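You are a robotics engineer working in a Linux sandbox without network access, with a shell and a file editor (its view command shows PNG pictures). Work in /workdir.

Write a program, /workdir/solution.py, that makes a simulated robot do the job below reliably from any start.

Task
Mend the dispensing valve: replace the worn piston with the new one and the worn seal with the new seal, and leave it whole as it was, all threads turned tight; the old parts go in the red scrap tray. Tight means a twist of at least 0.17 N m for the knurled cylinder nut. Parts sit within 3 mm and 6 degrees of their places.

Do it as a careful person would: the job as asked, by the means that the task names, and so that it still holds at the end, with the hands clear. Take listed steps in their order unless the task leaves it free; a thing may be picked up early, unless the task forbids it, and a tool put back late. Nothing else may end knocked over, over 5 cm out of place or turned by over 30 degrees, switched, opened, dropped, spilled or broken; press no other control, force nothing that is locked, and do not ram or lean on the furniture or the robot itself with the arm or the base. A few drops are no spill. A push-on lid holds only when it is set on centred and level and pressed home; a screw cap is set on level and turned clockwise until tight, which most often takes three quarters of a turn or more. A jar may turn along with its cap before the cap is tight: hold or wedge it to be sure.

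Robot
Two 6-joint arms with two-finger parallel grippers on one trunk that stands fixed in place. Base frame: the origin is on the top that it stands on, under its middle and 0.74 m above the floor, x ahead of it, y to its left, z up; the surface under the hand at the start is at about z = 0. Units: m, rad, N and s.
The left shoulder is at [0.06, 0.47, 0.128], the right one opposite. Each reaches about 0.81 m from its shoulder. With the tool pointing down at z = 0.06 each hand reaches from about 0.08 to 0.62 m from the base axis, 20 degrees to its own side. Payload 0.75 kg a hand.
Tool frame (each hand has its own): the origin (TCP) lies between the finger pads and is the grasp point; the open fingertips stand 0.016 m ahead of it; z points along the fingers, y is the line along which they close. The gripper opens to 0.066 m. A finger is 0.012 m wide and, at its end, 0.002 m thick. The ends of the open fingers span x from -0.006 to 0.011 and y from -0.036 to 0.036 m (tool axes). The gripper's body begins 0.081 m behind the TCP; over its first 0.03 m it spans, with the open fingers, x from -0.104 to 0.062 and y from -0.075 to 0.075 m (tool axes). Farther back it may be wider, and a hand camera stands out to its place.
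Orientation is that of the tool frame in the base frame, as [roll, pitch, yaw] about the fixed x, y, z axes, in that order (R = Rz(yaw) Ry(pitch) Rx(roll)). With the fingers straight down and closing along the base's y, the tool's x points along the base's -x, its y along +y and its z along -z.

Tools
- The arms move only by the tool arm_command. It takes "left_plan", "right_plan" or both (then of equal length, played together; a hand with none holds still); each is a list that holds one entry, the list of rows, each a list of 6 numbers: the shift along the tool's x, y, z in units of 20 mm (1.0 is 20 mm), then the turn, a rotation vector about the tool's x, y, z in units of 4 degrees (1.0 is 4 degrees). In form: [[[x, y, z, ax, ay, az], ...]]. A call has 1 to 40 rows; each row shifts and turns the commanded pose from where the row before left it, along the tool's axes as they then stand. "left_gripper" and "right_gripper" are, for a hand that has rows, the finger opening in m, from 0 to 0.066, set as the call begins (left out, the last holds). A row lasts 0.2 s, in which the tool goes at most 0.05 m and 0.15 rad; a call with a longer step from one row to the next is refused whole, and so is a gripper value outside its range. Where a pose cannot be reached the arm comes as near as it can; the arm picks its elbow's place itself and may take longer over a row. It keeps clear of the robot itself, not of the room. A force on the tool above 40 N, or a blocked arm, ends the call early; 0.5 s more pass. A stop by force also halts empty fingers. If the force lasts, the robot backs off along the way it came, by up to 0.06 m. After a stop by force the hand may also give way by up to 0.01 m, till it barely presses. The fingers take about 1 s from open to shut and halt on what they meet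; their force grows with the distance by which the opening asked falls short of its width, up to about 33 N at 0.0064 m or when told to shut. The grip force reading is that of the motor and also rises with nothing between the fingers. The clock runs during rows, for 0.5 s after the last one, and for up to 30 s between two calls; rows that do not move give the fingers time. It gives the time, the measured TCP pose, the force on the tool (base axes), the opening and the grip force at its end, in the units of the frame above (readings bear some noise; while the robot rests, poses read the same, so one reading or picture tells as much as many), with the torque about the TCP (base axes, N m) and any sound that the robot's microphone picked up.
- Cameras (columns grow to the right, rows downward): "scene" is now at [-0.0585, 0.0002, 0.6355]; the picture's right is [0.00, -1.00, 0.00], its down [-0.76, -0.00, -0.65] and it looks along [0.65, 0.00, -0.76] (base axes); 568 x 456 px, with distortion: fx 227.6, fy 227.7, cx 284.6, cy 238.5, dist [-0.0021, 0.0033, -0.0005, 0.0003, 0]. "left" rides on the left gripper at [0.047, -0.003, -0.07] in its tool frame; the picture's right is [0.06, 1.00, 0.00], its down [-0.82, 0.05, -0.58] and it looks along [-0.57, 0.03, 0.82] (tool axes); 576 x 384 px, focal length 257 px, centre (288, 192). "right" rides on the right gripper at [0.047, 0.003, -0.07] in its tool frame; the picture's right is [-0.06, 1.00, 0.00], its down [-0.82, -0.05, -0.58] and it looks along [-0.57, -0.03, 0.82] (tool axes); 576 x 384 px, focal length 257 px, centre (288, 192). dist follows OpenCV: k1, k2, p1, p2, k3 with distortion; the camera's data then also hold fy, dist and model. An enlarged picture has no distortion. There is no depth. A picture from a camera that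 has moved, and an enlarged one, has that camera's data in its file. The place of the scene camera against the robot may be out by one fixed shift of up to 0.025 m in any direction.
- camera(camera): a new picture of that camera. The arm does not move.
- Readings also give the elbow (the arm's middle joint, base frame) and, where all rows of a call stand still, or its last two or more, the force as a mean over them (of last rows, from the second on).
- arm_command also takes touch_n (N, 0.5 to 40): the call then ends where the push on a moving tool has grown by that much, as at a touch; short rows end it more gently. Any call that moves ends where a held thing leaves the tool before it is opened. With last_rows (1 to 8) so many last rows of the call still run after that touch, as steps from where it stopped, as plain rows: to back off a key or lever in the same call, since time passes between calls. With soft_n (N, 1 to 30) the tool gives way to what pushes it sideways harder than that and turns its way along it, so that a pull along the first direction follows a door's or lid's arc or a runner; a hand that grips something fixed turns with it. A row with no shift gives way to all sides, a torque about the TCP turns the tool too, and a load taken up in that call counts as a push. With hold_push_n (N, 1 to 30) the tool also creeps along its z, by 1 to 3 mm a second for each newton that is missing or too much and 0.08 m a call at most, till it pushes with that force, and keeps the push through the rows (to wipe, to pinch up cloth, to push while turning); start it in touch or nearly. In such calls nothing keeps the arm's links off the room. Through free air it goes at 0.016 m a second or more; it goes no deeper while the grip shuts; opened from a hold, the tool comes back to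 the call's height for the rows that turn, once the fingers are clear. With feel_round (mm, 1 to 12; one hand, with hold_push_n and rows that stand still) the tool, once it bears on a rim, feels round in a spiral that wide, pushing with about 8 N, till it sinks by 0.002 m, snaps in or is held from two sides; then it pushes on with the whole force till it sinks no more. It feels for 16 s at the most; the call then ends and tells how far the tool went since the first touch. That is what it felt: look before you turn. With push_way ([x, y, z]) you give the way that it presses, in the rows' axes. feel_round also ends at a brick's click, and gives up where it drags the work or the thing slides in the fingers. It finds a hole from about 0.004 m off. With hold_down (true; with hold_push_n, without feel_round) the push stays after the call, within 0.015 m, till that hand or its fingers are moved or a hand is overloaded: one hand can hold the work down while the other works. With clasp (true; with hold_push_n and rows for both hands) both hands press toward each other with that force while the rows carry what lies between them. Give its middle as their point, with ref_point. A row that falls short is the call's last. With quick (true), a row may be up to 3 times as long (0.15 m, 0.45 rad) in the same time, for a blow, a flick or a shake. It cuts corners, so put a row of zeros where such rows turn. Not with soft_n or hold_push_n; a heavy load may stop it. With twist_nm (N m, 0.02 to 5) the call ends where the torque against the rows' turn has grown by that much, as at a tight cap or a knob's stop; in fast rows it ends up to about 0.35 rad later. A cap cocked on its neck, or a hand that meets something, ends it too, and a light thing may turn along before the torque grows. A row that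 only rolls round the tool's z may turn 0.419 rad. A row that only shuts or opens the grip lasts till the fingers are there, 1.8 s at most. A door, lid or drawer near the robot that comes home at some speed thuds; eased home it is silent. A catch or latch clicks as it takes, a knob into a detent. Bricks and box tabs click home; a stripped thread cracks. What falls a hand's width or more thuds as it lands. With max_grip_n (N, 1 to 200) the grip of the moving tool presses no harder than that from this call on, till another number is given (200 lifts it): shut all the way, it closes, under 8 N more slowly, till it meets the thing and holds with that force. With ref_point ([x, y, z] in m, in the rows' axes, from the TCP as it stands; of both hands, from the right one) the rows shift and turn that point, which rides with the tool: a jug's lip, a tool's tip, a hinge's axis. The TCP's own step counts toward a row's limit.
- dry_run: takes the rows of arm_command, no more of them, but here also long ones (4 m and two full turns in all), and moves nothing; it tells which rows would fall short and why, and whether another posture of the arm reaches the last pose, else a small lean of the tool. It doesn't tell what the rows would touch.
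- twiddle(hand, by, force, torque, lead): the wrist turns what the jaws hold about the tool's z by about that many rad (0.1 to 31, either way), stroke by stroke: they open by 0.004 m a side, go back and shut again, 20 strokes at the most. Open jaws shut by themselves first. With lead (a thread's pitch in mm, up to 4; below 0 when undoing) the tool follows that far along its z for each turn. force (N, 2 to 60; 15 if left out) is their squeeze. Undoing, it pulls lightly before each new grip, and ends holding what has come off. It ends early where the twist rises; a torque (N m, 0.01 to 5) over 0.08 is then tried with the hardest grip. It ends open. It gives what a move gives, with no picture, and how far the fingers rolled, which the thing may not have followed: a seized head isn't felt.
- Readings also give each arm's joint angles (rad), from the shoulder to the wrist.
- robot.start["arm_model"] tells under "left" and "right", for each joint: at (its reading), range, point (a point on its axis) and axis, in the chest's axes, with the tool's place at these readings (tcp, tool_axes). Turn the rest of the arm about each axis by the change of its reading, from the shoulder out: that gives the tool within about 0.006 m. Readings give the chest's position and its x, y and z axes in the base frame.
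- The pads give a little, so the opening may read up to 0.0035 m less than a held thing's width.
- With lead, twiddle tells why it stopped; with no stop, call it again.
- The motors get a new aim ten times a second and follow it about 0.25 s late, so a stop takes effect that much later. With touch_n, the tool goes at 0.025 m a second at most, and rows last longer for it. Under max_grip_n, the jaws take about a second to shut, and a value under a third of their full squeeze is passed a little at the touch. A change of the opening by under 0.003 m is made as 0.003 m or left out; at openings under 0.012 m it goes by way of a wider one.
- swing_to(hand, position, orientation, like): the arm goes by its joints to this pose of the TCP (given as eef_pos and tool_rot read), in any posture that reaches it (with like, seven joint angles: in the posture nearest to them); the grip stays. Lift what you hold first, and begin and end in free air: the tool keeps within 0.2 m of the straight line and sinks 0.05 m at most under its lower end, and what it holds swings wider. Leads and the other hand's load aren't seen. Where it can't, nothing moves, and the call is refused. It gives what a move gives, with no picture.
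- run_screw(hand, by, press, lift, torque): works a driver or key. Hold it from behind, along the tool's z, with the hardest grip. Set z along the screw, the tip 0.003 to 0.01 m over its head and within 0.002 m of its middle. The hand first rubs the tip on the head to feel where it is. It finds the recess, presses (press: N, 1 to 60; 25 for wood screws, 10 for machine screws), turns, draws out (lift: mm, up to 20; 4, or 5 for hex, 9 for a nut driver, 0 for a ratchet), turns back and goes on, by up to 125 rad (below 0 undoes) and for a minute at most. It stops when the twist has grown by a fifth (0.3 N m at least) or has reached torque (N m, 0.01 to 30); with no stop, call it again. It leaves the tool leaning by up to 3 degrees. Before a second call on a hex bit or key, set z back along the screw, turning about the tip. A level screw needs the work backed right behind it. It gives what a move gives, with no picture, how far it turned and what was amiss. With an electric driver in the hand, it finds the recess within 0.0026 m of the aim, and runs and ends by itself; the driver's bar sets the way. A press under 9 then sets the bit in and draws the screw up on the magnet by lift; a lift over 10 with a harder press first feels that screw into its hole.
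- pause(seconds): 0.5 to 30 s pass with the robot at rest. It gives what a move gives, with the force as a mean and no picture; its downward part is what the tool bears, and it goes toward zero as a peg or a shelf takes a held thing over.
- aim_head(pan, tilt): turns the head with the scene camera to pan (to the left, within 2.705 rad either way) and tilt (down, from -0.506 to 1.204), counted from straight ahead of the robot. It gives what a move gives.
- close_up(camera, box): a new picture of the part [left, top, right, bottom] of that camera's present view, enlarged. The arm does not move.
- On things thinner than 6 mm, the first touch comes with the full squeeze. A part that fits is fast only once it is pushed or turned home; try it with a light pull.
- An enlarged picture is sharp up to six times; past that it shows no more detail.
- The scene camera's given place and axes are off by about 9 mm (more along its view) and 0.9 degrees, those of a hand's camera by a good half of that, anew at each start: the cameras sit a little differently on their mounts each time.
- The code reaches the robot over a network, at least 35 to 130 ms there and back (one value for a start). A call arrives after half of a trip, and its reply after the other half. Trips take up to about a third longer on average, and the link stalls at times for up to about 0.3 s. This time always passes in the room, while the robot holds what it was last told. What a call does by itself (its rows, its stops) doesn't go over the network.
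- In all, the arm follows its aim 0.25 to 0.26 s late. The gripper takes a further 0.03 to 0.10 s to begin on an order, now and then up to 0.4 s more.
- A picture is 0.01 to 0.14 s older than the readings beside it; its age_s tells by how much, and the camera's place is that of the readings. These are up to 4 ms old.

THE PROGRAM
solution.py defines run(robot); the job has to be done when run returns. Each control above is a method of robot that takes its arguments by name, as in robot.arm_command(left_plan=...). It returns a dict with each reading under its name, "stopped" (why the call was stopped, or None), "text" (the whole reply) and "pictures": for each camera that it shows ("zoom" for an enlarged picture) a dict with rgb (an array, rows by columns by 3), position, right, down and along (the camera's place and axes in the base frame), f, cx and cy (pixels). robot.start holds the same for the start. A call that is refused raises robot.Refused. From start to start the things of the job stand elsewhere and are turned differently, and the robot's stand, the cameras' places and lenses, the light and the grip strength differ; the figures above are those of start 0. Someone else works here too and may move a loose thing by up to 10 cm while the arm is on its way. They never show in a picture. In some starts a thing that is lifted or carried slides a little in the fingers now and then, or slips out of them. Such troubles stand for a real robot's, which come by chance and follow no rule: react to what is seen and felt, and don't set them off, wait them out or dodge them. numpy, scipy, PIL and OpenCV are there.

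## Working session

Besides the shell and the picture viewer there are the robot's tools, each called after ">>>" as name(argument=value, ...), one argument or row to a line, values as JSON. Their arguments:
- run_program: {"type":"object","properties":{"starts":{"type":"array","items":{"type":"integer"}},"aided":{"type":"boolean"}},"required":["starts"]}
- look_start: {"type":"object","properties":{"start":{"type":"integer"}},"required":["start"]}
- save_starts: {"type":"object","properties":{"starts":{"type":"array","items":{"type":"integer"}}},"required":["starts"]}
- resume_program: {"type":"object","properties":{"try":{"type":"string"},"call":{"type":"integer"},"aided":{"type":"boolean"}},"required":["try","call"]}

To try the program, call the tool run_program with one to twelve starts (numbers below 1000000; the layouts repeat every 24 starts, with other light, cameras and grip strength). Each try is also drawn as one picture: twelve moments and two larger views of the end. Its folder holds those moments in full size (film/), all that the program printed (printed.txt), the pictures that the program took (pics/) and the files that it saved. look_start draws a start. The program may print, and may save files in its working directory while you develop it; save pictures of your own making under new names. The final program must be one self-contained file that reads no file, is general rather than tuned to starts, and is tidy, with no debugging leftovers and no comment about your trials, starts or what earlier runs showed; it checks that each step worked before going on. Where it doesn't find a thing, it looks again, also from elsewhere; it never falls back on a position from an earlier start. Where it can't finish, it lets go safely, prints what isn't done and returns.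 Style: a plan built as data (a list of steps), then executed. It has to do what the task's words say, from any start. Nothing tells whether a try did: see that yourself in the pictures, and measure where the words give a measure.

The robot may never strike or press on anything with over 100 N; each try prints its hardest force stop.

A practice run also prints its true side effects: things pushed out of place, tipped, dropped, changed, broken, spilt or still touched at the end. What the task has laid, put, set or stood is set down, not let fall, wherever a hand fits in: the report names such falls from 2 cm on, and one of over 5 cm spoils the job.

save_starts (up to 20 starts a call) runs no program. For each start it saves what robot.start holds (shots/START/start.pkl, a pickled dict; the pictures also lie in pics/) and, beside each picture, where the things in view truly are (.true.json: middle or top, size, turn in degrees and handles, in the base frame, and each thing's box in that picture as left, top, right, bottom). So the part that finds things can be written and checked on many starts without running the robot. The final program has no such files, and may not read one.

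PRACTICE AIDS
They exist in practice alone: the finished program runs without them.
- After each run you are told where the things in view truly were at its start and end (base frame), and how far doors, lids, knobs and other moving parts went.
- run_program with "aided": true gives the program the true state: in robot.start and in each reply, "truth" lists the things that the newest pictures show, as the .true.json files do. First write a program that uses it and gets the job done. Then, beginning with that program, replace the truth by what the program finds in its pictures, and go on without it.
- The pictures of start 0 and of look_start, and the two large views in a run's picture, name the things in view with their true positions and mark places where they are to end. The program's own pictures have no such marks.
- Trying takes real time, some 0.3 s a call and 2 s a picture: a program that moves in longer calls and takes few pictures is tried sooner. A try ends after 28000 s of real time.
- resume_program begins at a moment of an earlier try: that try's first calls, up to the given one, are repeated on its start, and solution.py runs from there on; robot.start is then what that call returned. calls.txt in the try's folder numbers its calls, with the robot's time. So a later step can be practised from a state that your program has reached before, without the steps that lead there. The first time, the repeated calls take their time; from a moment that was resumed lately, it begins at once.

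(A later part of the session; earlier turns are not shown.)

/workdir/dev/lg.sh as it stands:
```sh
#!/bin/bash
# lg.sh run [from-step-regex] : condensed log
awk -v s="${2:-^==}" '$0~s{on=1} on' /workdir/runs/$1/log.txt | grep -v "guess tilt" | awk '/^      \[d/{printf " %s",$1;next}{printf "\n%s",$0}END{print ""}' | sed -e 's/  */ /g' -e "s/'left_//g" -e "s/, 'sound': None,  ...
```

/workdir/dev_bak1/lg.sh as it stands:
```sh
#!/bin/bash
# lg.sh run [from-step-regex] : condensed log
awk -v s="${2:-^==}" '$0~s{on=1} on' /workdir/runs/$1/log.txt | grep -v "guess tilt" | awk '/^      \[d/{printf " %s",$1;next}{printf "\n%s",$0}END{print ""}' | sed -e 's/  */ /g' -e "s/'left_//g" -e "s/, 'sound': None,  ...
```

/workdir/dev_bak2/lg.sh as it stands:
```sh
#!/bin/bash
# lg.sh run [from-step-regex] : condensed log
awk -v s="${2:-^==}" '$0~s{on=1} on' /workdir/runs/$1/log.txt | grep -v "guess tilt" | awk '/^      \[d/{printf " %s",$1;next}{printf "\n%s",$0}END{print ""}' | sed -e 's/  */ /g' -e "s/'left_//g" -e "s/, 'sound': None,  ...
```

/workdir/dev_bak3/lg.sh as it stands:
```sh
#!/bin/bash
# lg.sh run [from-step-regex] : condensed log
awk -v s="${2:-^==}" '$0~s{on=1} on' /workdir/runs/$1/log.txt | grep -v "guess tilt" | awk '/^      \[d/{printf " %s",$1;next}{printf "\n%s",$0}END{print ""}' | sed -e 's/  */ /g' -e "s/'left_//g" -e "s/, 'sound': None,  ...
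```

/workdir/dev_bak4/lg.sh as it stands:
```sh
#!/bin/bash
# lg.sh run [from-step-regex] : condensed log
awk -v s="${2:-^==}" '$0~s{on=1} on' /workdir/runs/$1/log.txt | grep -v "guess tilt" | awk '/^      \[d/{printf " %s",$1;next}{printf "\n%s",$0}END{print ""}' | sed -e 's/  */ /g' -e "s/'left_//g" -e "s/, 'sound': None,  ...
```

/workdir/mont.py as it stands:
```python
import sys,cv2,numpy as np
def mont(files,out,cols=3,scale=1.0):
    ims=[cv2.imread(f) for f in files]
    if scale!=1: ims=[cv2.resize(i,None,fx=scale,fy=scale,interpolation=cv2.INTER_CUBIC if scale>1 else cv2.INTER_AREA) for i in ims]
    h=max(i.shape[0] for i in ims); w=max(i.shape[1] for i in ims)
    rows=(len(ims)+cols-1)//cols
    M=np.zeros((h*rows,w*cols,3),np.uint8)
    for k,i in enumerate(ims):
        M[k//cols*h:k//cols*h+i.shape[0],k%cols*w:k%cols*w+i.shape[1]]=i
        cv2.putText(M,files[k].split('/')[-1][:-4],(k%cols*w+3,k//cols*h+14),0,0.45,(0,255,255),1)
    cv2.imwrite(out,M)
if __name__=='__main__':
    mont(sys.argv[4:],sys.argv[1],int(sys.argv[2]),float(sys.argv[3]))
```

```bash
cd /workdir/dev; W=150 ./lg.sh 044_start136 '^== 15' | grep -v "^ seek.*sure 0\.[0-3]\|^ seek.*sure -" | head -90
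```

```text
== 15 screw the left nut tight call 850 t 1514 [d059]
 tray amiss 0 of 16731 [d062]
 tray amiss 0 of 16731
 travel t 1527 miss [-0.97 2.08 1.76 -0.64 7.88 5.21] q [ 0.78 -0.49 2.22 -0.09 0.97 0. ]
 travel t 1537 miss [ 1.82 1.87 -6.16 6.46 19.38 1.54] q [-0.27 -0.43 2.17 0.41 1.55 -1.82]
 travel t 1544 miss [-1.96 -0.91 -2.36 -0.56 11.14 -2.51] q [ 0.91 -0.12 1.89 -0.09 0.93 -0. ]
 travel t 1556 miss [ 0.64 1.63 0.7 3.07 -4.65 0.6 ] q [ 1.11 0.2 1.49 -0.08 1.02 -0.01]
 travel t 1566 miss [ 0.75 2.17 6.47 -1.5 -28.02 0.01] q [ 0.14 -0.56 2.27 0.36 1.22 -1.1 ]
 travel t 1574 miss [-1.92 0.78 1.2 2.95 -1.06 -0.58] q [ 0.66 -0.66 2.33 0.37 1.31 -1.17]
 travel t 1583 miss [ -3.74 -2.15 -11.69 24.52 9.03 0.01] q [ 1.42 -0.01 1.76 -0.08 0.96 -0.01]
 TROUBLE the left nut is nowhere to be seen | call 910 [d096]
 seek left nut [-31.17 -35.5 8. ] sure 0.42 [d105]
 tray amiss 0 of 0 [d109]
 tray amiss 0 of 16731
 travel t 1605 miss [-4.53 2.72 -0.86 -5.36 2.74 4.81] q [ 0.78 -0.49 2.22 -0.09 0.97 0. ]
 travel t 1615 miss [ 3.7 3.36 -4.62 3.87 15.53 -2.61] q [-0.27 -0.43 2.17 0.41 1.55 -1.82]
 travel t 1623 miss [-1.88 0.09 0.46 -7.71 5.29 3.26] q [ 0.91 -0.12 1.89 -0.09 0.93 -0. ]
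 travel t 1636 miss [-0.27 -0.97 -2.05 5.93 1.15 -1.49] q [ 1.11 0.2 1.49 -0.08 1.02 -0.01]
 travel t 1645 miss [ -0.07 -0.22 4.7 -1.37 -23.44 1.56] q [ 0.14 -0.56 2.27 0.36 1.22 -1.1 ]
 travel t 1654 miss [ 0.32 2.74 0.41 0.99 -2. -0.55] q [ 0.66 -0.66 2.33 0.37 1.31 -1.17]
 travel t 1664 miss [-5.26 -0.09 -8.19 23.04 7.5 -0.34] q [ 1.42 -0.01 1.76 -0.08 0.96 -0.01]
 TROUBLE the left nut is nowhere to be seen | call 982 [d145]
 tray amiss 0 of 0 [d159]
 tray amiss 0 of 16731
 travel t 1689 miss [-2.3 2.22 2.04 -2.7 -2.08 -2.02] q [ 0.78 -0.49 2.22 -0.09 0.97 0. ]
 travel t 1699 miss [ 1.94 2.38 -5.92 3.15 18.12 7.26] q [-0.27 -0.43 2.17 0.41 1.55 -1.82]
 travel t 1706 miss [-2.64 0.97 0.64 -2.31 5.88 -6.59] q [ 0.91 -0.12 1.89 -0.09 0.93 -0. ]
 travel t 1718 miss [-1.83 -1.11 -1.32 2.81 0.83 5.45] q [ 1.11 0.2 1.49 -0.08 1.02 -0.01]
 travel t 1728 miss [ 0.59 1.63 2.27 -1.76 -20.01 0.82] q [ 0.14 -0.56 2.27 0.36 1.22 -1.1 ]
 travel t 1737 miss [-2.56 3.42 1.01 -0.41 -4.03 -2.89] q [ 0.66 -0.66 2.33 0.37 1.31 -1.17]
 travel t 1746 miss [-6.14 -3.38 -8.53 15.79 5.65 -2.81] q [ 1.42 -0.01 1.76 -0.08 0.96 -0.01]
 TROUBLE the left nut is nowhere to be seen | call 1055
 dislodge left nut [-27.64 -48.82 17.41] ('right', array([ -0., -45., 0.]), array([ 0.75, -0. , -0.66]))
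 travel t 1768 miss [-2.54 0.96 -3.29 6.4 6.38 4.22] q [ 1.52 0.65 1.4 -0.86 1.24 0.43]
 look share 0.82 n 173 [ -1.85 -1.23 -0.98 -0.57 -14.09 2.83] [d197]
 move t 1771 miss [ -0.54 -0.97 1.28 -13.22 -0.32 -1.03] w 0.0063 F [-4.3, -13.7, 3.6]
 !! clock: 1774.1 | left_eef_pos: [0.2999, 0.4724, 0.3286] | left_tool_rot: [-3.138, 0.017, -3.14] | left_ft_force: [0.0, 0.8, -0.3] | left_ft_torque:
 TROUBLE the right arm was stopped: stopped in row 11 (right hand): the force on the tool passed its limit at 40 N (the readings are from after the st
 !! out of step [ -0.26 -28.53 2.12 -8.03 2.19 -2.81] [ 0. -11. -4. 0. 0. 0.]
 move t 1779 miss [ -1.16 -1.98 -14.31 -23.05 8.49 -4.66] w 0.0344 F [-0.2, 12.6, -4.7] [d198]
 tray amiss 0 of 16731 [d206]
 seek left nut [-22.14 -79.15 8. ] sure 0.42 [d207]
 seek left nut [-22. -79.5 8. ] sure 0.44 [d208]
 tray amiss 0 of 16731
 travel t 1803 miss [-5.98 -2.03 -1.57 2.64 13.4 -6.4 ] q [ 1.19 -0.07 1.83 -0.08 0.94 -0. ]
 seek left nut [-22.14 -84.65 8. ] sure 0.75 [d211]
 travel t 1819 miss [-0.22 1.06 2.99 0.15 -4.14 7.79] q [0.94 0.25 1.91 0.6 0.61 2.2 ]
 sight left nut sure 0.63 [-1.7 -1.97 -1.71] [d212]
 move t 1823 miss [ 0.05 -1.76 -3.52 -2.89 3.59 -5.99] w 0.0344 F [-3.6, -5.1, 2.3]
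 measure left nut share 0.69 n 350 [ 0.56 0.21 -2.15 -2.34 -0.11 -3.72] [d213]
 move t 1825 miss [-1.65 -1.35 -0.97 -5.4 4.07 5.98] w 0.0344 F [-6.5, -8.0, 0.5]
 move t 1827 miss [ 0.91 0.6 0.53 0.03 -0.95 0.45] w 0.0344 F [-2.9, -2.3, 2.3]
 move t 1831 miss [ -1.59 -3.06 -13.62 -22.3 11.6 -2.16] w 0.0204 F [-0.4, -0.2, -6.6]
 measure left nut share 0.73 n 244 [ 2.58 -0.19 -0.45 23.67 0.63 -1.04] [d214]
 travel t 1838 miss [-0.59 1.11 0.84 5.12 0.34 2.39] q [1.18 0.35 1.76 0.64 0.77 1.96]
 measure left nut share 0.73 n 274 [-1.57 -0.87 0.39 4.63 2.71 -3.09] [d215]
 move t 1841 miss [ 2.11 -1.18 -0.99 -1.77 -1.34 -3.42] w 0.0204 F [1.6, 4.5, 2.9]
 !! out of step [ 1.92 -25.43 -4.93 9.4 6.76 -8.37] [-1.44 -8.22 -3.07 -1.17 -4.01 3.22]
 move t 1846 miss [ 1.2 -3.53 -13.77 -28.78 4.32 -7.39] w 0.0344 F [-0.7, -0.9, -5.2]
 sight left nut sure 0.74 [-0.09 -1.42 1.29] [d216] [d217]
 tray amiss 0 of 16731
 travel t 1871 miss [-6.87 3.26 -1.32 1.66 8.79 -4.6 ] q [ 1.46 0.2 2. -0.52 0.55 0.73]
 sight left nut sure 0.92 [ 1.99 6.46 -2.55] [d218]
 move t 1874 miss [-2.04 0.14 -1.37 3.3 2.89 -2.81] w 0.0348 F [-1.7, 4.2, 0.4]
 measure left nut share 0.88 n 310 [ 0.46 0.01 -0.32 -2.41 -1.38 -1.05] [d219]
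 move t 1876 miss [ 0.57 -1.47 0.09 -6.16 0.53 -3.5 ] w 0.0348 F [-0.1, -7.7, -0.9]
 move t 1878 miss [ 1.26 -0.1 -0.05 -1.27 -5.78 1.75] w 0.0348 F [1.7, -6.3, 0.3]
 move t 1883 miss [ 0.28 2.7 -4.39 10.83 3.92 4.03] w 0.0204 F [0.2, 1.9, -4.5]
 measure left nut share 0.96 n 230 [-0.97 0.15 -0.31 12.55 7.32 0.17] [d220]
 travel t 1887 miss [-1.28 0.96 -2.1 1.76 3.06 3.79] q [ 1.4 0.54 1.46 -0.17 1.71 -0.18]
 measure left nut share 0.91 n 227 [-0.13 -0.16 -0.52 -8.94 -1.99 1.15] [d221]
 move t 1891 miss [ 0.46 -1.11 0.88 -3.62 -2.63 -0.7 ] w 0.0204 F [-0.5, -2.1, 3.0]
 move t 1895 miss [ 1.41 1.24 -0.21 2.83 -0.8 0.79] w 0.0344 F [-1.1, 9.4, -2.0]
 sight left nut sure 0.89 [-3.99 -9.38 -0.98] [d222] [d223]
 tray amiss 0 of 0
 travel t 1901 miss [ 0.41 -2.08 0.56 -1.94 -3.96 -7.12] q [ 1.37 0.22 1.86 -0.08 1.13 0.04]
 sight left nut sure 1.09 [-0.27 1.38 -0.33] [d224]
 move t 1904 miss [-1.03 1.26 0.29 1.42 0.81 3.61] w 0.0344 F [-2.0, 3.6, -1.3]
 measure left nut share 0.86 n 313 [ 0.49 0.46 0.39 -1.96 -0.24 0. ] [d225]
 move t 1906 miss [ 0.8 -0.08 0.5 -0.22 0.84 -2.81] w 0.0344 F [-0.3, 1.8, 0.8]
 move t 1911 miss [-0.02 1.17 -1.12 3.45 0.64 0.6 ] w 0.0207 F [0.0, -0.9, -4.5]
 measure left nut share 0.94 n 233 [-0.37 -0.17 -0.8 -1.17 1.76 0.01] [d226]
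 travel t 1916 miss [ 3.64 2.2 1.22 -0.2 0.43 6.37] q [ 1.03 0.39 1.24 -0.08 1.57 -0.04]
 move t 1918 miss [-0.34 0.33 -1.5 1.27 -0.93 -0.9 ] w 0.0207 F [0.6, -0.9, 1.6]
 look share 0.87 n 218 [-0.3 -0.88 0.6 2.1 0.28 0.08] [d227]
 measure left nut share 0.94 n 236 [ -0. 0.24 0.46 7.76 -15.92 -0.05] [d228]
 move t 1920 miss [-1.76 -0.95 -0.55 0.19 0.2 0.03] w 0.0207 F [1.9, -4.4, 2.5]
 trimmed in 3 [-0.15 -0.12]
 sunk to [1.28 0.41 7.62] rim 9.3 tilt [ -1.21 -17.65]
```

```bash
cd /workdir/dev; cat bench.py; diff -u ../dev_bak4/plan.py plan.py; diff -u ../dev_bak4/find.py find.py
```

```text
from arm import *
# ---------------------------------------------------------------- the bench and what is where on it

MARGIN = 0.004


def on_plate(point):
    return abs(point[0]) < 0.039 and abs(point[1]) < 0.065


class Thing:
    """One thing: its pose T in the valve's frame if that is known, or the arm that holds it and that arm's grasp.

    A part of the valve has a seat, and meets it so much higher as its entry says. Margin is the least room that a hand
    must have to take it, and snags counts the attempts that have failed since it was last lifted.
    """

    def __init__(self, name, kind, seat=None, entry=0, seated=False):
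        self.name, self.kind, self.entry, self.seated = name, kind, entry * MM, seated
        self.seat = None if seat is None else pose(np.array(seat) * MM)
        self.T, self.margin, self.snags = self.seat if seated else None, MARGIN, 0
        self.arm = self.grasp = self.planned = self.was = None

    @property
    def pose(self):
        return self.arm.tool @ inv(self.grasp) if self.arm else self.T

    @property
    def middle(self):
        return apply(self.pose, self.kind.anchor)

    @property
    def height(self):
        """How far it is above its seat."""
        return self.pose[2, 3] - self.seat[2, 3]

    @property
    def on_valve(self):
        """Whether it is in its seat, or has fallen on top of the valve."""
        return self.seated or (self.T is not None and self.middle[2] > 0.07)

    @property
    def last_seen(self):
        """The point on the mat under the place at which it was last known to be; None if it has not been seen."""
        T = self.was if self.pose is None else self.pose
        return None if T is None else apply(T, self.kind.anchor) * [1, 1, 0]

    def over_seat(self, within):
        return np.linalg.norm((self.pose - self.seat)[:2, 3]) < within

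    def lost(self):
        self.was = self.was if self.pose is None else self.pose
        self.T, self.arm, self.seated = None, None, False

    def seen_at(self, T):
        """Takes a new pose, turned about its own axis so as to be most like the old one."""
        old = self.was if self.T is None else self.T
        if old is not None:
            turn = inv(T) @ old
            turn = np.arctan2(turn[1, 0] - turn[0, 1], turn[0, 0] + turn[1, 1])
            T = spun(T, self.kind.step * round(turn / self.kind.step))
        self.T = T


class Head:
    """The scene camera; fix takes the poses that it gives into the valve's frame."""

    def __init__(self, robot):
        self.robot, self.mat, self.fix = robot, mat_tint(robot.start["pictures"]["scene"]), np.eye(4)
        self.whole = self.backdrop = None

    def turn(self, pan, tilt):
        self.robot.aim_head(pan=pan, tilt=tilt)
        self.picture()

    def picture(self, at=None, radius=0.0):
        if at is None:
            picture = self.whole = self.robot.camera(camera="scene")["pictures"]["scene"]
        else:
            box = View(self.whole).box(apply(inv(self.fix), at), radius)
            picture = self.robot.close_up(camera="scene", box=box)["pictures"]["zoom"]
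        view = View(picture, mat=self.mat, backdrop=self.backdrop)
        view.T = self.fix @ view.T
        return view


class Bench:
    """The robot and the things round it."""

    def __init__(self, robot):
        self.robot, self.head = robot, Head(robot)
        self.left, self.right = self.arms = Arm(robot, "left"), Arm(robot, "right")
        self.things = {thing.name: thing for thing in (
            Thing("left nut", NUT, (0, STUD, 124), 9.3, True), Thing("right nut", NUT, (0, -STUD, 124), 9.3, True),
            Thing("cylinder", CYLINDER, (0, 0, 72), 61, True), Thing("spring", SPRING, (0, 0, 98), 10, True),
            Thing("worn piston", WORN_PISTON, (0, 0, 50), 34, True), Thing("worn seal", WORN_SEAL, (0, 0, 62), 10, True),
            Thing("tray", TRAY), Thing("holder", HOLDER),
            Thing("new piston", PISTON, (0, 0, 50), 34), Thing("new seal", SEAL, (0, 0, 62), 10))}
        self.clutter, self.bare = np.zeros((0, 3)), np.zeros((0, 3))

    def held_by(self, arm):
        return next((thing for thing in self.things.values() if thing.arm is arm), None)

    def valve(self, but=None):
        """The solids of the valve as far as it is put together, with their poses."""
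        parts = [thing for thing in self.things.values() if thing.seated and thing is not but]
        if self.things["cylinder"].seated:
            parts = [thing for thing in parts if thing.kind in (CYLINDER, NUT)]
        return [(STAND, np.eye(4))] + [(thing.kind.shape, thing.T) for thing in parts]

    def ledge(self):
        """The height of the valve's top face, on which a fallen thing may come to rest."""
        return 0.124 if self.things["cylinder"].seated else 0.072

    def floor_under(self, thing):
        """The height of what a loose thing lies on: the mat, the tray, the valve's plate or its top."""
        return self.ledge() if thing.on_valve else 0.0065 * on_plate(thing.middle) + 0.004 * self.scrapped(thing)

    def loose(self, but=None):
        return [(thing.kind.shape, thing.pose) for thing in self.things.values()
                if not thing.seated and thing is not but and thing.pose is not None]

    def screens(self, camera, but=None):
        """All that may hide something from a camera."""
        robot = [camera.fingers] if camera in self.arms else self.left.body() + self.right.body()
        return self.valve(but) + self.loose(but) + robot

    def cloud(self, but=None):
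        """Points on all that the hand has to keep clear of."""
        solids = self.valve(but) + self.loose(but) + [(MAST, self.left.base)]
        return np.vstack([apply(T, shape.skin) for shape, T in solids] + [self.clutter])

    def find_valve(self, camera, view, near, reach):
        """The valve's pose in the frame of a view, found by its blue cylinder, or None."""
        lift, T = pose(self.things["cylinder"].seat[:3, 3]), view.T
        view.T = inv(lift) @ T
        best = (0.5, None)
        for point in candidates(view, CYLINDER, [], near, reach)[:3]:
            close = camera.picture(apply(lift, point), 0.11)
            seen = close.T
            for _, guess in guesses(view, CYLINDER, [], point)[:6]:
                close.T = inv(guess) @ seen
                match = register(close, self.valve(), [camera.fingers] if camera in self.arms else [], 0.01,
                                 (0.03, 0.05 if camera in self.arms else 0.016), (6, 5, 4, 3, 2, 1.5, 1, 0.7))
                log("  valve? share %.2f n %d" % (match.share, match.count), guess[:3, 3] * 1000, "yaw %.2f" % rotvec(guess)[2], match.numbers * 1000)  #dev
                if match.share > best[0]:
                    best = match.share, seen @ inv(close.T)
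                    keep("valve", close, self.valve())  #dev
                if best[0] > 0.65:
                    break
            if best[1] is not None:
                break
        view.T = T
        return best[1]

    def look(self, arm):
        """Corrects where the arm thinks its hand is, by the valve in its camera's picture."""
        view = arm.picture()
        before = view.T  #dev
        if not arm.calibrated:
            valve = self.find_valve(arm, view, np.zeros(3), 0.1)
            if valve is None:
                return False
            view.T = inv(valve) @ view.T
        match = register(view, self.valve(), self.loose() + [arm.fingers])
        log("   look share %.2f n %d" % (match.share, match.count), gap(before @ inv(arm.mount), view.T @ inv(arm.mount)) * 1000); keep("look", view, self.valve(), self.loose() + [arm.fingers])  #dev
        good = match.share > 0.5 and match.count > 40
        if good:
            arm.learn(view.T, match.information)
        return good

    def suspects(self, view, thing, known, place):
        """Patches that may be a loose thing, each with its floor: on the valve, then round a place or all over the bench."""
        areas = [((0, -0.03, 0), 0.33 + 2.5 * thing.kind.radius, 0.0) if place is None else (place, 0.16, 0.0)]
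        if thing.last_seen is not None:
            ledge, near = (np.zeros(3), 0.04, self.ledge()), (thing.last_seen, 0.16, 0.0)
            areas = [ledge] * (thing.kind.radius < 0.02) + [near] * (place is None) + areas
        for near, reach, floor in areas:
            for point in candidates(view, thing.kind, known, near, reach, floor)[:5]:
                yield point, floor or 0.0065 * on_plate(point)

    def search(self, camera, view, thing, place=None, least=0.46):
        """Searches a view for a loose thing, with a closer look at each likely patch; tells whether it shows."""
        known, best = self.screens(camera, thing), (least, None)
        for point, floor in self.suspects(view, thing, known, place):
            close = camera.picture(point, 2 * thing.kind.radius + 0.02)
            sure, T = identify(close, thing.kind, known, point, floor, 0.003 if camera in self.arms else 0.0003)
            away = 0 if thing.last_seen is None else np.linalg.norm((point - thing.last_seen)[:2])
            sure -= 0.12 * on_plate(point) + 0.7 * max(away - 0.16, 0)
            log("   seek", thing.name, point * 1000, "sure %.2f" % sure); keep("seek", close, [(thing.kind.shape, T)] if T is not None else [], known)  #dev
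            best = max(best, (sure, T), key=first)
            if best[0] > 0.6:
                break
        if best[1] is None:
            thing.lost()
        else:
            self.note(thing, best[1])
        return best[1] is not None

    def note(self, thing, T):
        """Takes in where a loose thing was seen; what is in the tray goes with it."""
        if thing.kind is TRAY and thing.T is not None:
            for part in filter(self.scrapped, list(self.things.values())):
                part.T = moved(part.T, (T - thing.T)[:3, 3])
        thing.seen_at(T)
        self.clutter = self.clutter[np.linalg.norm((self.clutter - thing.middle)[:, :2], axis=1) > 1.5 * thing.kind.radius + 0.01]

    def stays(self, camera, view, thing):
        """Whether a view leaves it open, or shows, that a loose thing is where it was."""
        known = self.screens(camera, thing)
        if thing.kind is not TRAY:
            colour, judged = colour_score(view, thing.kind, thing.T, known)
            return judged < 0.5 or colour > -0.2
        chart = Chart(view, known, thing.middle, 0.16, 0.003)
        outline = chart.shadow([(TRAY.shape, thing.T)])
        amiss = (chart.red & ~chart.widen(outline, 0.006)) | (chart.mat & ~chart.widen(~outline, 0.006))
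        log("   tray amiss %.0f of %.0f" % (np.sum(amiss & ~chart.hidden) * 9, np.sum(outline & ~chart.hidden) * 9))  #dev
        return np.sum(amiss & ~chart.hidden) * chart.cell ** 2 < 0.0006

    def glance(self):
        """Checks with the head that the loose things are where they were, and searches for those that are not."""
        view = self.head.picture(np.array([0, 0.02, 0]), 0.33)
        keep("glance", view, self.loose(), self.valve())  #dev
        for thing in self.things.values():
            if thing.seated or thing.arm or self.scrapped(thing):
                continue
            if thing.T is None or not self.stays(self.head, view, thing):
                if thing.T is not None: log("   gone:", thing.name)  #dev
                self.search(self.head, view, thing)
        self.head.backdrop = self.head.backdrop or (view, self.loose())

    def scrapped(self, thing):
        tray = self.things["tray"]
        if thing.kind not in (WORN_PISTON, WORN_SEAL) or thing.T is None or thing.arm or tray.T is None:
            return False
        return bool(np.all(np.abs(apply(inv(tray.T), thing.middle)) < [0.06, 0.045, 0.05]))

    def chart(self):
        """Notes with the head where the mat is bare and what else stands on it."""
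        view = self.head.picture()
        known = self.screens(self.head)
        chart = Chart(view, known, (0.1, 0, 0), 0.6, 0.005)
        chart.other &= ~chart.shadow(known, 0.012)
        self.clutter = clutter(chart)
        self.bare = chart.points[::4, ::4][~chart.widen(~chart.mat | chart.hidden, 0.04)[::4, ::4]]
--- ../dev_bak4/plan.py	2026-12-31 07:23:27.034940762 +0000
+++ plan.py	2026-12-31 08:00:33.398691011 +0000
@@ -2,6 +2,7 @@
 # ---------------------------------------------------------------- planning
 
 HANDOVER = np.array([0.16, 0.0, 0.0])
+TIPS = np.array([3.4, 0, 16]) * MM
 
 
 def rise(T):
@@ -146,6 +147,28 @@
     return best[1]
 
 
+def shove(bench, thing):
+    """A push with the fingertips that takes a loose thing toward the open: (arm, the tool's start, its shift), or None."""
+    kind, middle, cloud = thing.kind, thing.middle, bench.cloud(thing)
+    cloud, skin = cloud[np.abs(cloud - middle).max(1) < 0.3], apply(thing.T, kind.shape.skin)
+    walls = cKDTree(cloud[cloud[:, 2] > bench.floor_under(thing) + 0.004, :2])
+    turns = [rot(EZ * turn) for turn in np.arange(16) * np.pi / 8]
+    hands = [R @ rot(EY * slant) @ roll @ down(0) for R in turns for slant in (0.25, 0.55, 0.85) for roll in turns[::2]]
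+    ways = [(walls.query((middle + np.outer([0, 0.01, 0.02, 0.035], R[:, 0]))[:, :2])[0], R[:, 0]) for R in turns]
+    for free, way in sorted(ways, key=lambda pair: -pair[0].sum()):
+        if free.min() < min(free[0], kind.radius) - 0.002:
+            continue
+        tips, best = middle - way * (((middle - skin) @ way).max() + 0.012), (np.inf, None)
+        for tool in [pose(tips, R) @ pose(-TIPS) for R in hands]:
+            if room(tool, 0.006, skin) > 0.002:
+                tools = [tool, moved(tool, way * 0.045), backed(tool), backed(moved(tool, way * 0.045))]
+                for arm in filter(lambda arm: arm.calibrated, bench.arms):
+                    best = min(best, (posture(arm, tools, 0.006, cloud, margin=0.001), (arm, tool, way * 0.045)), key=first)
+        if best[1]:
+            return best[1]
+    return None
+
+
 def route(bench, arm, goal):
     """Joint angles that take the arm, with what it holds, to the goal's; lifted over what is between, or tucked in."""
     held = bench.held_by(arm)
--- ../dev_bak4/find.py	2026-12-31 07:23:27.026198693 +0000
+++ find.py	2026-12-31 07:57:52.010364220 +0000
@@ -18,7 +18,15 @@
         self.red = (self.tints[..., 0] > 0.6) & (self.tints @ [0.4, 1] > 0.27)
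         known = [thing for thing in known if thing[0] is not TRAY.shape]
         self.hidden = ~self.seen | self.shadow(known, 0.002, floor + 0.008)
-        self.other = np.float32(~self.mat & ~self.red & ~self.hidden & ~self.shadow(known, 0.002))
+        self.other = ~self.mat & ~self.red & ~self.hidden & ~self.shadow(known, 0.002)
+        self.scenery = self.unchanged(*view.backdrop) if view.backdrop else np.zeros_like(self.seen)
+
+    def unchanged(self, earlier, loose):
+        """The cells that look as they did in an earlier view, exposure aside, and held no loose thing then."""
+        pixels = earlier.project(self.points)
+        ratios = np.log((self.rgb + 10) / (earlier.colours(pixels) + 10))
+        alike = np.abs(ratios - np.median(ratios, axis=(0, 1))).max(-1) < 0.12
+        return alike & earlier.inside(pixels, 1) & ~self.shadow(loose, 0.004)
 
     def shadow(self, things, grow=0.0, above=-1.0):
         """The cells in front of or behind those solids of the things that rise above some height."""
@@ -42,6 +50,7 @@
         along, across = np.moveaxis(self.tints @ np.c_[kind.tint, kind.tint[::-1] * [1, -1]] / (kind.tint @ kind.tint), -1, 0)
         likeness = np.clip(5 * np.min([along - 0.4, 2.2 - along, 0.2 + 0.5 * along - np.abs(across)], axis=0), -1, 1)
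         likeness[self.mat] = np.maximum(likeness[self.mat], -0.4)
+        likeness[self.scenery] = -0.4
         likeness[self.red] = 1 if kind is TRAY else -1
         o_ring = (self.tints[..., 0] < -0.12) & (self.tints[..., 1] < 0)
         return np.float32(np.where(self.hidden | o_ring, 0, likeness))
@@ -52,7 +61,8 @@
         far = np.abs(np.argwhere(rim) - self.half).max(initial=1)
         part = (slice(self.half - far, self.half + far + 1),) * 2
         total = cv2.filter2D(evidence, -1, np.float32(inside[part]), borderType=cv2.BORDER_CONSTANT)
-        total -= kind.alone * cv2.filter2D(self.other, -1, np.float32(rim[part]), borderType=cv2.BORDER_CONSTANT)
+        crowd = np.float32(self.other & ~self.scenery)
+        total -= kind.alone * cv2.filter2D(crowd, -1, np.float32(rim[part]), borderType=cv2.BORDER_CONSTANT)
         return total * self.cell ** 2 / (np.pi * kind.radius ** 2)
 
 
@@ -130,15 +140,15 @@
 
 def clutter(chart):
     """Points on whatever else stands on the mat: as tall as the patch that it hides allows, and leaning back if tall."""
-    eye, stuff = chart.view.T[:3, 3], cv2.morphologyEx(chart.other, cv2.MORPH_OPEN, np.ones((3, 3)))
+    eye, stuff = chart.view.T[:3, 3], cv2.morphologyEx(np.uint8(chart.other), cv2.MORPH_OPEN, np.ones((3, 3)))
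     stuff = cv2.morphologyEx(stuff, cv2.MORPH_CLOSE, np.ones((3, 3))) > 0
     ranges, points = np.arange(0.2, 1.3, chart.cell), [np.zeros((0, 3))]
     for bearing in np.arange(-1.0, 0.75, 0.012):
         line = eye * [1, 1, 0] + np.outer(ranges, [np.cos(bearing), np.sin(bearing), 0])
         cells = np.clip(np.rint((line - chart.middle)[:, :2] / chart.cell).astype(int) + chart.half, 0, 2 * chart.half)
         for near, far in np.flatnonzero(np.diff(np.r_[0, stuff[tuple(cells.T)], 0])).reshape(-1, 2):
-            along = ranges[near:far][:30]
-            heights = np.minimum(eye[2] * (1 - along / ranges[far - 1]), 0.035 + 2 * (along - along[0]))
-            points.append(line[near:far][:30] + np.outer(heights, EZ))
+            along, foot = ranges[near:far][:38], 0.012 if far - near > 40 else 0.035
+            heights = np.minimum(eye[2] * (1 - along / ranges[far - 1]), foot + 1.6 * (along - along[0]))
+            points.append(line[near:far][:38] + np.outer(heights, EZ))
             points.append(line[near] + np.outer(np.arange(0, heights[0], 0.01), EZ))
     return np.vstack(points)
```

```bash
cd /workdir/dev; cat arm.py; grep -n "stopped" ../runs/044_start136/calls.txt | head; grep -n "!! clock" ../runs/044_start136/log.txt | cut -c1-900
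```

```text
from kin import *
from find import *
class Trouble(Exception):
    """Something did not go as it should."""


MOUNTS = {side: pose([0.0472, -0.0029 * s, -0.07], Rotation.from_matrix(np.c_[
    [0.0594 * s, 0.9982, 0], [-0.8167, 0.0486 * s, -0.5749], [-0.5739, 0.0348 * s, 0.8182]]).as_matrix())
    for side, s in (("left", 1), ("right", -1))}
STIFFNESS = np.array([45, 265, 260, 78, 37, 10.4])
SAG = np.array([0, -11, -4, 0, 0, 0]) * 0.001
FRICTION = np.array([3, 17, 10, 2, 5, 3]) * 0.001
HOME = np.array([0, -0.35, 1.6, 0, 1.89, 0])


class Arm:
    """One arm: where its tool truly is in the valve's frame, and moves that allow for its soft, sticky joints.

    Errors holds the offsets of the six joints, three sags, the valve's shift and turn, and what is left over near the
    present posture. Band holds, for each joint, the middle and the half width of the lag at which it stays put.
    """

    def __init__(self, robot, side):
        self.robot, self.side, self.chain = robot, side, Chain(robot.start, side)
        self.mount, self.mat = MOUNTS[side], mat_tint(robot.start["pictures"][side])
        self.valve, self.errors, self.calibrated = np.eye(4), np.zeros(18), False
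        self.doubt = np.diag(np.r_[[0.025] * 6, [0.012] * 3, 0.02, 0.02, 0.03, [0.0007] * 3, [0.003] * 3] ** 2)
        self.band = np.c_[SAG, FRICTION]
        self.band_doubt = np.array([np.diag([0.005, 0.3 * half]) ** 2 for half in FRICTION])
        self.read(robot.start)
        self.seen_at, self.command, self.in_step = self.q, None, False

    def read(self, reply):
        self.width, self.torque = reply[self.side + "_width"], reply[self.side + "_ft_torque"][2]
        self.q = self.blend(np.array(reply[self.side + "_joint angles"])[JOINTS], read_pose(reply, self.side))
        self.last = {k: reply.get(k) for k in ("clock", self.side + "_ft_force", self.side + "_ft_torque", self.side + "_gripper_force", "sound", "stopped")}  #dev
        if reply.get("sound") or reply.get("stopped"): log("   !!", reply["text"][:300].replace("\n", " | "))  #dev

    def blend(self, q, T):
        """The joint angles that agree best with a reading of the joints and a reading of the pose."""
        here, J = self.chain.forward(q)
        weight = 1 / np.repeat([0.0001, 0.001], 3) ** 2
        return q + np.linalg.solve(J.T @ (weight[:, None] * J) + np.eye(6) / 0.001 ** 2, J.T @ (weight * gap(here, T)))

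    def bent(self, q, errors):
        """The true joint angles: the read ones with their offsets and their sag under the arm's weight."""
        T, J = self.chain.forward(q)
        lever = (J[2] + 0.1 * np.cross(J[3:].T, -T[:3, 2])[:, 2]) / 0.3
        return q + errors[:6] + np.r_[0, errors[6], errors[7], errors[8], errors[8], 0] * lever

    def frame(self, errors):
        """The robot's base in the valve's frame."""
        return inv(nudged(self.valve, np.r_[errors[9:11], 0, 0, 0, errors[11]]))

    def tool_at(self, q, errors):
        return nudged(self.frame(errors) @ self.chain.forward(self.bent(q, errors))[0], errors[12:])

    @property
    def tool(self):
        return self.tool_at(self.q, self.errors)

    @property
    def base(self):
        return self.frame(self.errors)

    @property
    def fingers(self):
        return fingers_shape(round(self.width, 4)), self.tool

    def body(self):
        """The solids of the whole arm with their poses."""
        bones = apply(self.base, self.chain.bones(self.q))
        links = [(LINK, pose(a, swing(EZ, b - a))) for a, b in zip(bones, bones[1:])]
        return [self.fingers, (HAND, self.tool), *links]

    def angles(self, goal, q=None):
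        """The joint readings, next to q or in the usual posture, at which the tool truly has this pose; or None."""
        goal = inv(self.base) @ nudged(goal, -self.errors[12:])
        true = self.chain.solve(goal, self.chain.guess(goal) if q is None else self.bent(q, self.errors))
        if true is None:
            return None
        q = true - self.errors[:6]
        return q + true - self.bent(q, self.errors)

    def picture(self, at=None, radius=0.0):
        """A view from the hand camera, enlarged round a point if one is given."""
        if at is None:
            picture = self.robot.camera(camera=self.side)["pictures"][self.side]
        else:
            whole = View(self.robot.start["pictures"][self.side], self.tool @ self.mount)
            picture = self.robot.close_up(camera=self.side, box=whole.box(at, radius))["pictures"]["zoom"]
        view = View(picture, mat=self.mat)
        self.q = self.blend(self.q, view.T @ inv(MOUNTS[self.side]))
        view.T = self.tool @ self.mount
        return view

    def learn(self, camera, information):
        """Takes in a measurement of where the hand camera is."""
        travel = np.abs(self.q - self.seen_at).max()
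        kept = np.r_[np.ones(12), np.full(6, np.exp(-travel / 0.25) * 0.95)]
        fresh = np.r_[np.zeros(12), [0.0007] * 3, [0.003] * 3] ** 2 * (1 - kept ** 2)
        before, doubt = self.errors * kept, self.doubt * np.outer(kept, kept) + np.diag(fresh)
        noise = np.linalg.inv(information + np.eye(6)) * 0.7 ** 2 + np.diag(np.repeat([0.0001, 0.001], 3) ** 2)
        errors = before
        for _ in range(3):
            here = self.tool_at(self.q, errors) @ self.mount
            H = np.stack([gap(here, self.tool_at(self.q, errors + step) @ self.mount) for step in np.eye(18) * 1e-6], 1) / 1e-6
            gain = doubt @ H.T @ np.linalg.inv(H @ doubt @ H.T + noise)
            errors = before + gain @ (gap(here, camera) + H @ (errors - before))
        self.errors, self.doubt, self.seen_at = errors, (np.eye(18) - gain @ H) @ doubt, self.q

    def find_mount(self):
        """Measures how the camera sits on the hand, from the fingers' edges at two openings."""
        sights, start = [], self.mount
        for width, radius in ((0.018, 0.024), (0.044, 0.036)):
            self.grip(width)
            view = self.picture(apply(self.tool, [0, 0, 0.004]), radius)
            view.T = start
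            sights.append((view, finger_edges(self.width), lambda x: start @ inv(nudged(start, x)), ()))
        match = fit(sights, [0.005] * 3 + [0.008] * 3, np.array([3, 2, 1.2, 0.6, 0.3, 0.2]) * MM, search=0.012)
        log("  mount", self.side, "share %.2f" % match.share, match.count, match.numbers * 1000)  #dev
        if match.share > 0.6:
            self.mount = nudged(start, match.numbers)
        return match.share > 0.6

    def send(self, rows, **options):
        """Plays rows; a stop leaves the commanded pose unknown."""
        for k in range(0, len(rows), 40):
            reply = self.robot.arm_command(**{self.side + "_plan": [rows[k:k + 40]]}, **options)
            self.read(reply)
            if reply["stopped"]:
                self.in_step = False
                raise Trouble("the %s arm was stopped: %s" % (self.side, reply["stopped"]))

    def synchronise(self):
        """Makes the commanded pose known exactly, by a swing to where the tool is."""
        q = self.q + SAG
        self.command, self.band[:, 0], self.in_step = self.chain.forward(q)[0], SAG, True
        self.band_doubt[:, 0, 0] += 0.003 ** 2
        self.read(self.robot.swing_to(hand=self.side, position=self.command[:3, 3].tolist(), like=np.insert(q, 2, 0).tolist(),
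                                      orientation=Rotation.from_matrix(self.command[:3, :3]).as_euler("xyz").tolist()))

    def play(self, commands, **options):
        """Takes the commanded pose through those of these joint angles."""
        rows = []
        for q in commands:
            whole = gap(self.command, self.chain.forward(q)[0])
            parts = int(max(np.linalg.norm(whole[:3]) / 0.048, np.linalg.norm(whole[3:]) / 0.145)) + 1
            for _ in range(parts):
                after = nudged(self.command, whole / parts)
                step = inv(self.command) @ after
                rows.append(np.r_[step[:3, 3] / 0.02, np.degrees(rotvec(step)) / 4].tolist())
                self.command = after
        self.send(rows, **options)

    def between(self, a, b, pace):
        """Joint angles on the straight way from a to b, a row's travel apart."""
        J = self.chain.forward((a + b) / 2)[1]
        parts = int(max(np.linalg.norm(J[:3] @ (b - a)) / pace, np.abs(b - a).max() / 0.13, np.linalg.norm(J[3:] @ (b - a)) / 0.13)) + 1
        return list(a + np.outer(np.arange(1, parts + 1) / parts, b - a))

    def follow(self, path, force=None, free=True):
        """Goes through joint angles, each joint led by as much as its friction takes.

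        With force, the tool then presses that hard for a moment. Only a free move teaches the joints' dead bands, or
        shows that the robot has left its commanded pose elsewhere.
        """
        if not self.in_step:
            self.synchronise()
        path = np.array([self.q, *path])
        path = np.vstack([path[:-1], path[-2] + np.outer([0.7, 1], path[-1] - path[-2])])
        bias, half = self.band.T
        commands, way, mark = [], np.zeros(6), path[0]
        for before, q in zip(path, path[1:]):
            going = np.abs(q - mark) > 0.0003
            way, mark = np.where(going, np.sign(q - mark), way), np.where(going, q, mark)
            if not commands:
                commands.append(before + bias + 0.9 * way * half)
            commands.append(q + bias + way * half)
        lead = commands[-1]
        if force is None:
            commands += [lead, lead, path[-1] + bias + 0.3 * way * half]
        else:
            extra = self.levers(np.zeros(3)).T @ force / STIFFNESS
            commands += [lead + extra * share for share in (0, 0, 0.2, 0.4, 0.6, 0.8, 1, 1, 1, 1, 0.8, 0.6, 0.4, 0.2, 0)]
        self.play(commands)
        if free and force is None:
            self.in_step = bool(np.all(np.abs(path[-1] - self.q) < 0.015 + 1.5 * half))
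            if not self.in_step: log("   !! out of step", (path[-1] - self.q) * 1000, self.band[:, 0] * 1000)  #dev
            self.learn_bands(lead - self.q, way * self.in_step, path)

    def learn_bands(self, lag, way, path):
        self.band_doubt[:, 0, 0] += (0.0005 + 0.01 * min(np.abs(path[-1] - path[0])[:5].max(), 0.5)) ** 2
        self.band_doubt[:, 1, 1] += 0.0002 ** 2
        for j in np.flatnonzero(way):
            H = np.array([1, way[j]])
            turned = (self.q[j] - (path[:, j].min() if way[j] > 0 else path[:, j].max())) * way[j]
            surprise = lag[j] - H @ self.band[j]
            if abs(surprise) < 0.03 and (turned > 0.0015 or surprise * way[j] > 0):
                gain = self.band_doubt[j] @ H / (H @ self.band_doubt[j] @ H + 0.0008 ** 2)
                self.band[j] += gain * surprise
                self.band_doubt[j] -= np.outer(gain, H @ self.band_doubt[j])

    def move(self, goal, pace=0.01, **options):
        """Goes to a pose along a straight line."""
        T, path = self.tool, [self.q]
        whole = gap(T, goal)
        parts = int(max(np.linalg.norm(whole[:3]) / pace, np.linalg.norm(whole[3:]) / min(0.13, 6 * pace))) + 1
        for k in range(1, parts + 1):
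            path.append(self.angles(nudged(T, whole * k / parts), path[-1]))
            if path[-1] is None or np.abs(path[-1] - path[-2]).max() > 0.6:
                raise Trouble("the %s arm cannot reach there" % self.side)
        self.follow(path[1:], **options)
        log("    move t %.0f miss" % self.last["clock"], gap(goal, self.tool) * 1000, "w %.4f" % self.width, "F", self.last[self.side + "_ft_force"])  #dev

    def settle(self, goal, within):
        """Moves until the tool is this near to the goal, or after some tries nearly so."""
        for slack in (1, 1.25, 1.6, 2, 2.5):
            miss = gap(self.tool, goal)
            if np.linalg.norm(miss[:3]) < within * slack and np.linalg.norm(miss[3:]) < 0.012 * slack:
                return
            self.move(goal, pace=np.clip(np.linalg.norm(miss[:3]) / 4, 0.003, 0.01))
        if np.linalg.norm(gap(self.tool, goal)[:3]) > 0.004:
            self.in_step = False
            raise Trouble("the %s hand does not settle" % self.side)

    @property
    def aim(self):
        """The joint angles of the commanded pose."""
        return self.chain.solve(self.command, self.q)

    @property
    def twist(self):
        """The torque against a clockwise turn of the upright tool, less the wrist's friction: as read, and by the lag."""
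        middle, half = self.band[5]
        return (self.torque + STIFFNESS[5] * (self.q[5] + middle - self.aim[5])) / 2 - STIFFNESS[5] * half

    def levers(self, point):
        """How fast each joint moves a point of the tool."""
        T, J = self.chain.forward(self.q)
        return self.base[:3, :3] @ (J[:3] + np.cross(J[3:].T, T[:3, :3] @ point).T)

    def trim(self, point, target, within=0.0004, tries=8):
        """Pulses two joints until the shoulder alone would lower a point of the tool onto the target."""
        boost, last = np.zeros(2), np.zeros(2)
        for attempt in range(tries + 1):
            J, miss = self.levers(point), target - apply(self.tool, point)
            flatten = np.c_[np.eye(2), -J[:2, 1] / J[2, 1]]
            J, miss = flatten @ J, flatten @ miss
            if np.linalg.norm(miss) < within or attempt == tries:
                log("    trimmed in", attempt, miss * 1000)  #dev
                return
            pair = max([[3, 4], [0, 4], [3, 2], [0, 2]], key=lambda pair: min(np.linalg.svd(J[:, pair])[1][-1], 0.1))
            turn = np.linalg.solve(J[:, pair], miss)
            turn *= np.abs(turn) * np.linalg.norm(J[:, pair], axis=0) > 0.45 * within
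            boost = np.where(turn * last > 0.5 * last ** 2, boost + 0.002, 0 * boost)
            rest, pulse, last = self.aim, self.aim, turn
            rest[pair] = np.where(turn != 0, (self.q + self.band[:, 0])[pair] + turn, rest[pair])
            pulse[pair] = rest[pair] + np.sign(turn) * (self.band[pair, 1] + boost) + 0.5 * turn
            self.play([pulse, pulse, rest])

    def sink(self, point, depth):
        """Lowers a point of the tool with the shoulder alone, while friction holds the other joints."""
        start, turn = self.aim, -depth / self.levers(point)[2, 1]
        edge = self.q[1] + self.band[1, 0] + np.sign(turn) * self.band[1, 1]
        shares = np.r_[np.linspace(0, 1, int(abs(depth) / 0.002) + 2), 1]
        self.play([np.r_[start[0], edge + share * turn, start[2:]] for share in shares])

    def grip(self, width):
        """Sets the fingers while the arm rests."""
        if not self.in_step:
            self.synchronise()
        rows = 4 + int(abs(width - self.width) > 0.04) * 2
        self.play([self.q + self.band[:, 0]] * rows, **{self.side + "_gripper": float(width)})

    def roll(self, to, pace=0.4, sink=0.0):
        """Commands the wrist to an angle, which rises anticlockwise as seen from behind, and the tool on along its z."""
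        turn = to - self.aim[5]
        rows = int(abs(turn) / pace) + 1
        self.command = spun(self.command, -turn) @ pose(EZ * sink)
        self.send([[0, 0, sink / 0.02, 0, 0, 0]] * bool(sink) + [[0, 0, 0, 0, 0, -np.degrees(turn / rows) / 4]] * rows + [[0] * 6])
2264:   !! clock: 1774.1 | left_eef_pos: [0.2999, 0.4724, 0.3286] | left_tool_rot: [-3.138, 0.017, -3.14] | left_ft_force: [0.0, 0.8, -0.3] | left_ft_torque: [-0.02, -0.02, -0.05] | left_width: 0.0659 | left_gripper_force: 0.1 | left_joint angles: [-0.014, -0.351, 0.0, 1.59, 0.005, 1.887, -0.012] | left_elbow: [0.0128, 0.4689
```

```bash
cd /workdir; ls runs/044_start136 | grep -E "^d19[5-9]|^d20[0-9]|^d21[01]"; python3 mont.py pics/a.png 3 0.6 runs/044_start136/d197_* runs/044_start136/d198_* runs/044_start136/d211_*
```

```text
d195_seek.jpg
d196_seek.jpg
d197_look.jpg
d198_glance.jpg
d199_seek.jpg
d200_seek.jpg
d201_seek.jpg
d202_seek.jpg
d203_seek.jpg
d204_seek.jpg
d205_seek.jpg
d206_glance.jpg
d207_seek.jpg
d208_seek.jpg
d209_seek.jpg
d210_seek.jpg
d211_seek.jpg
```

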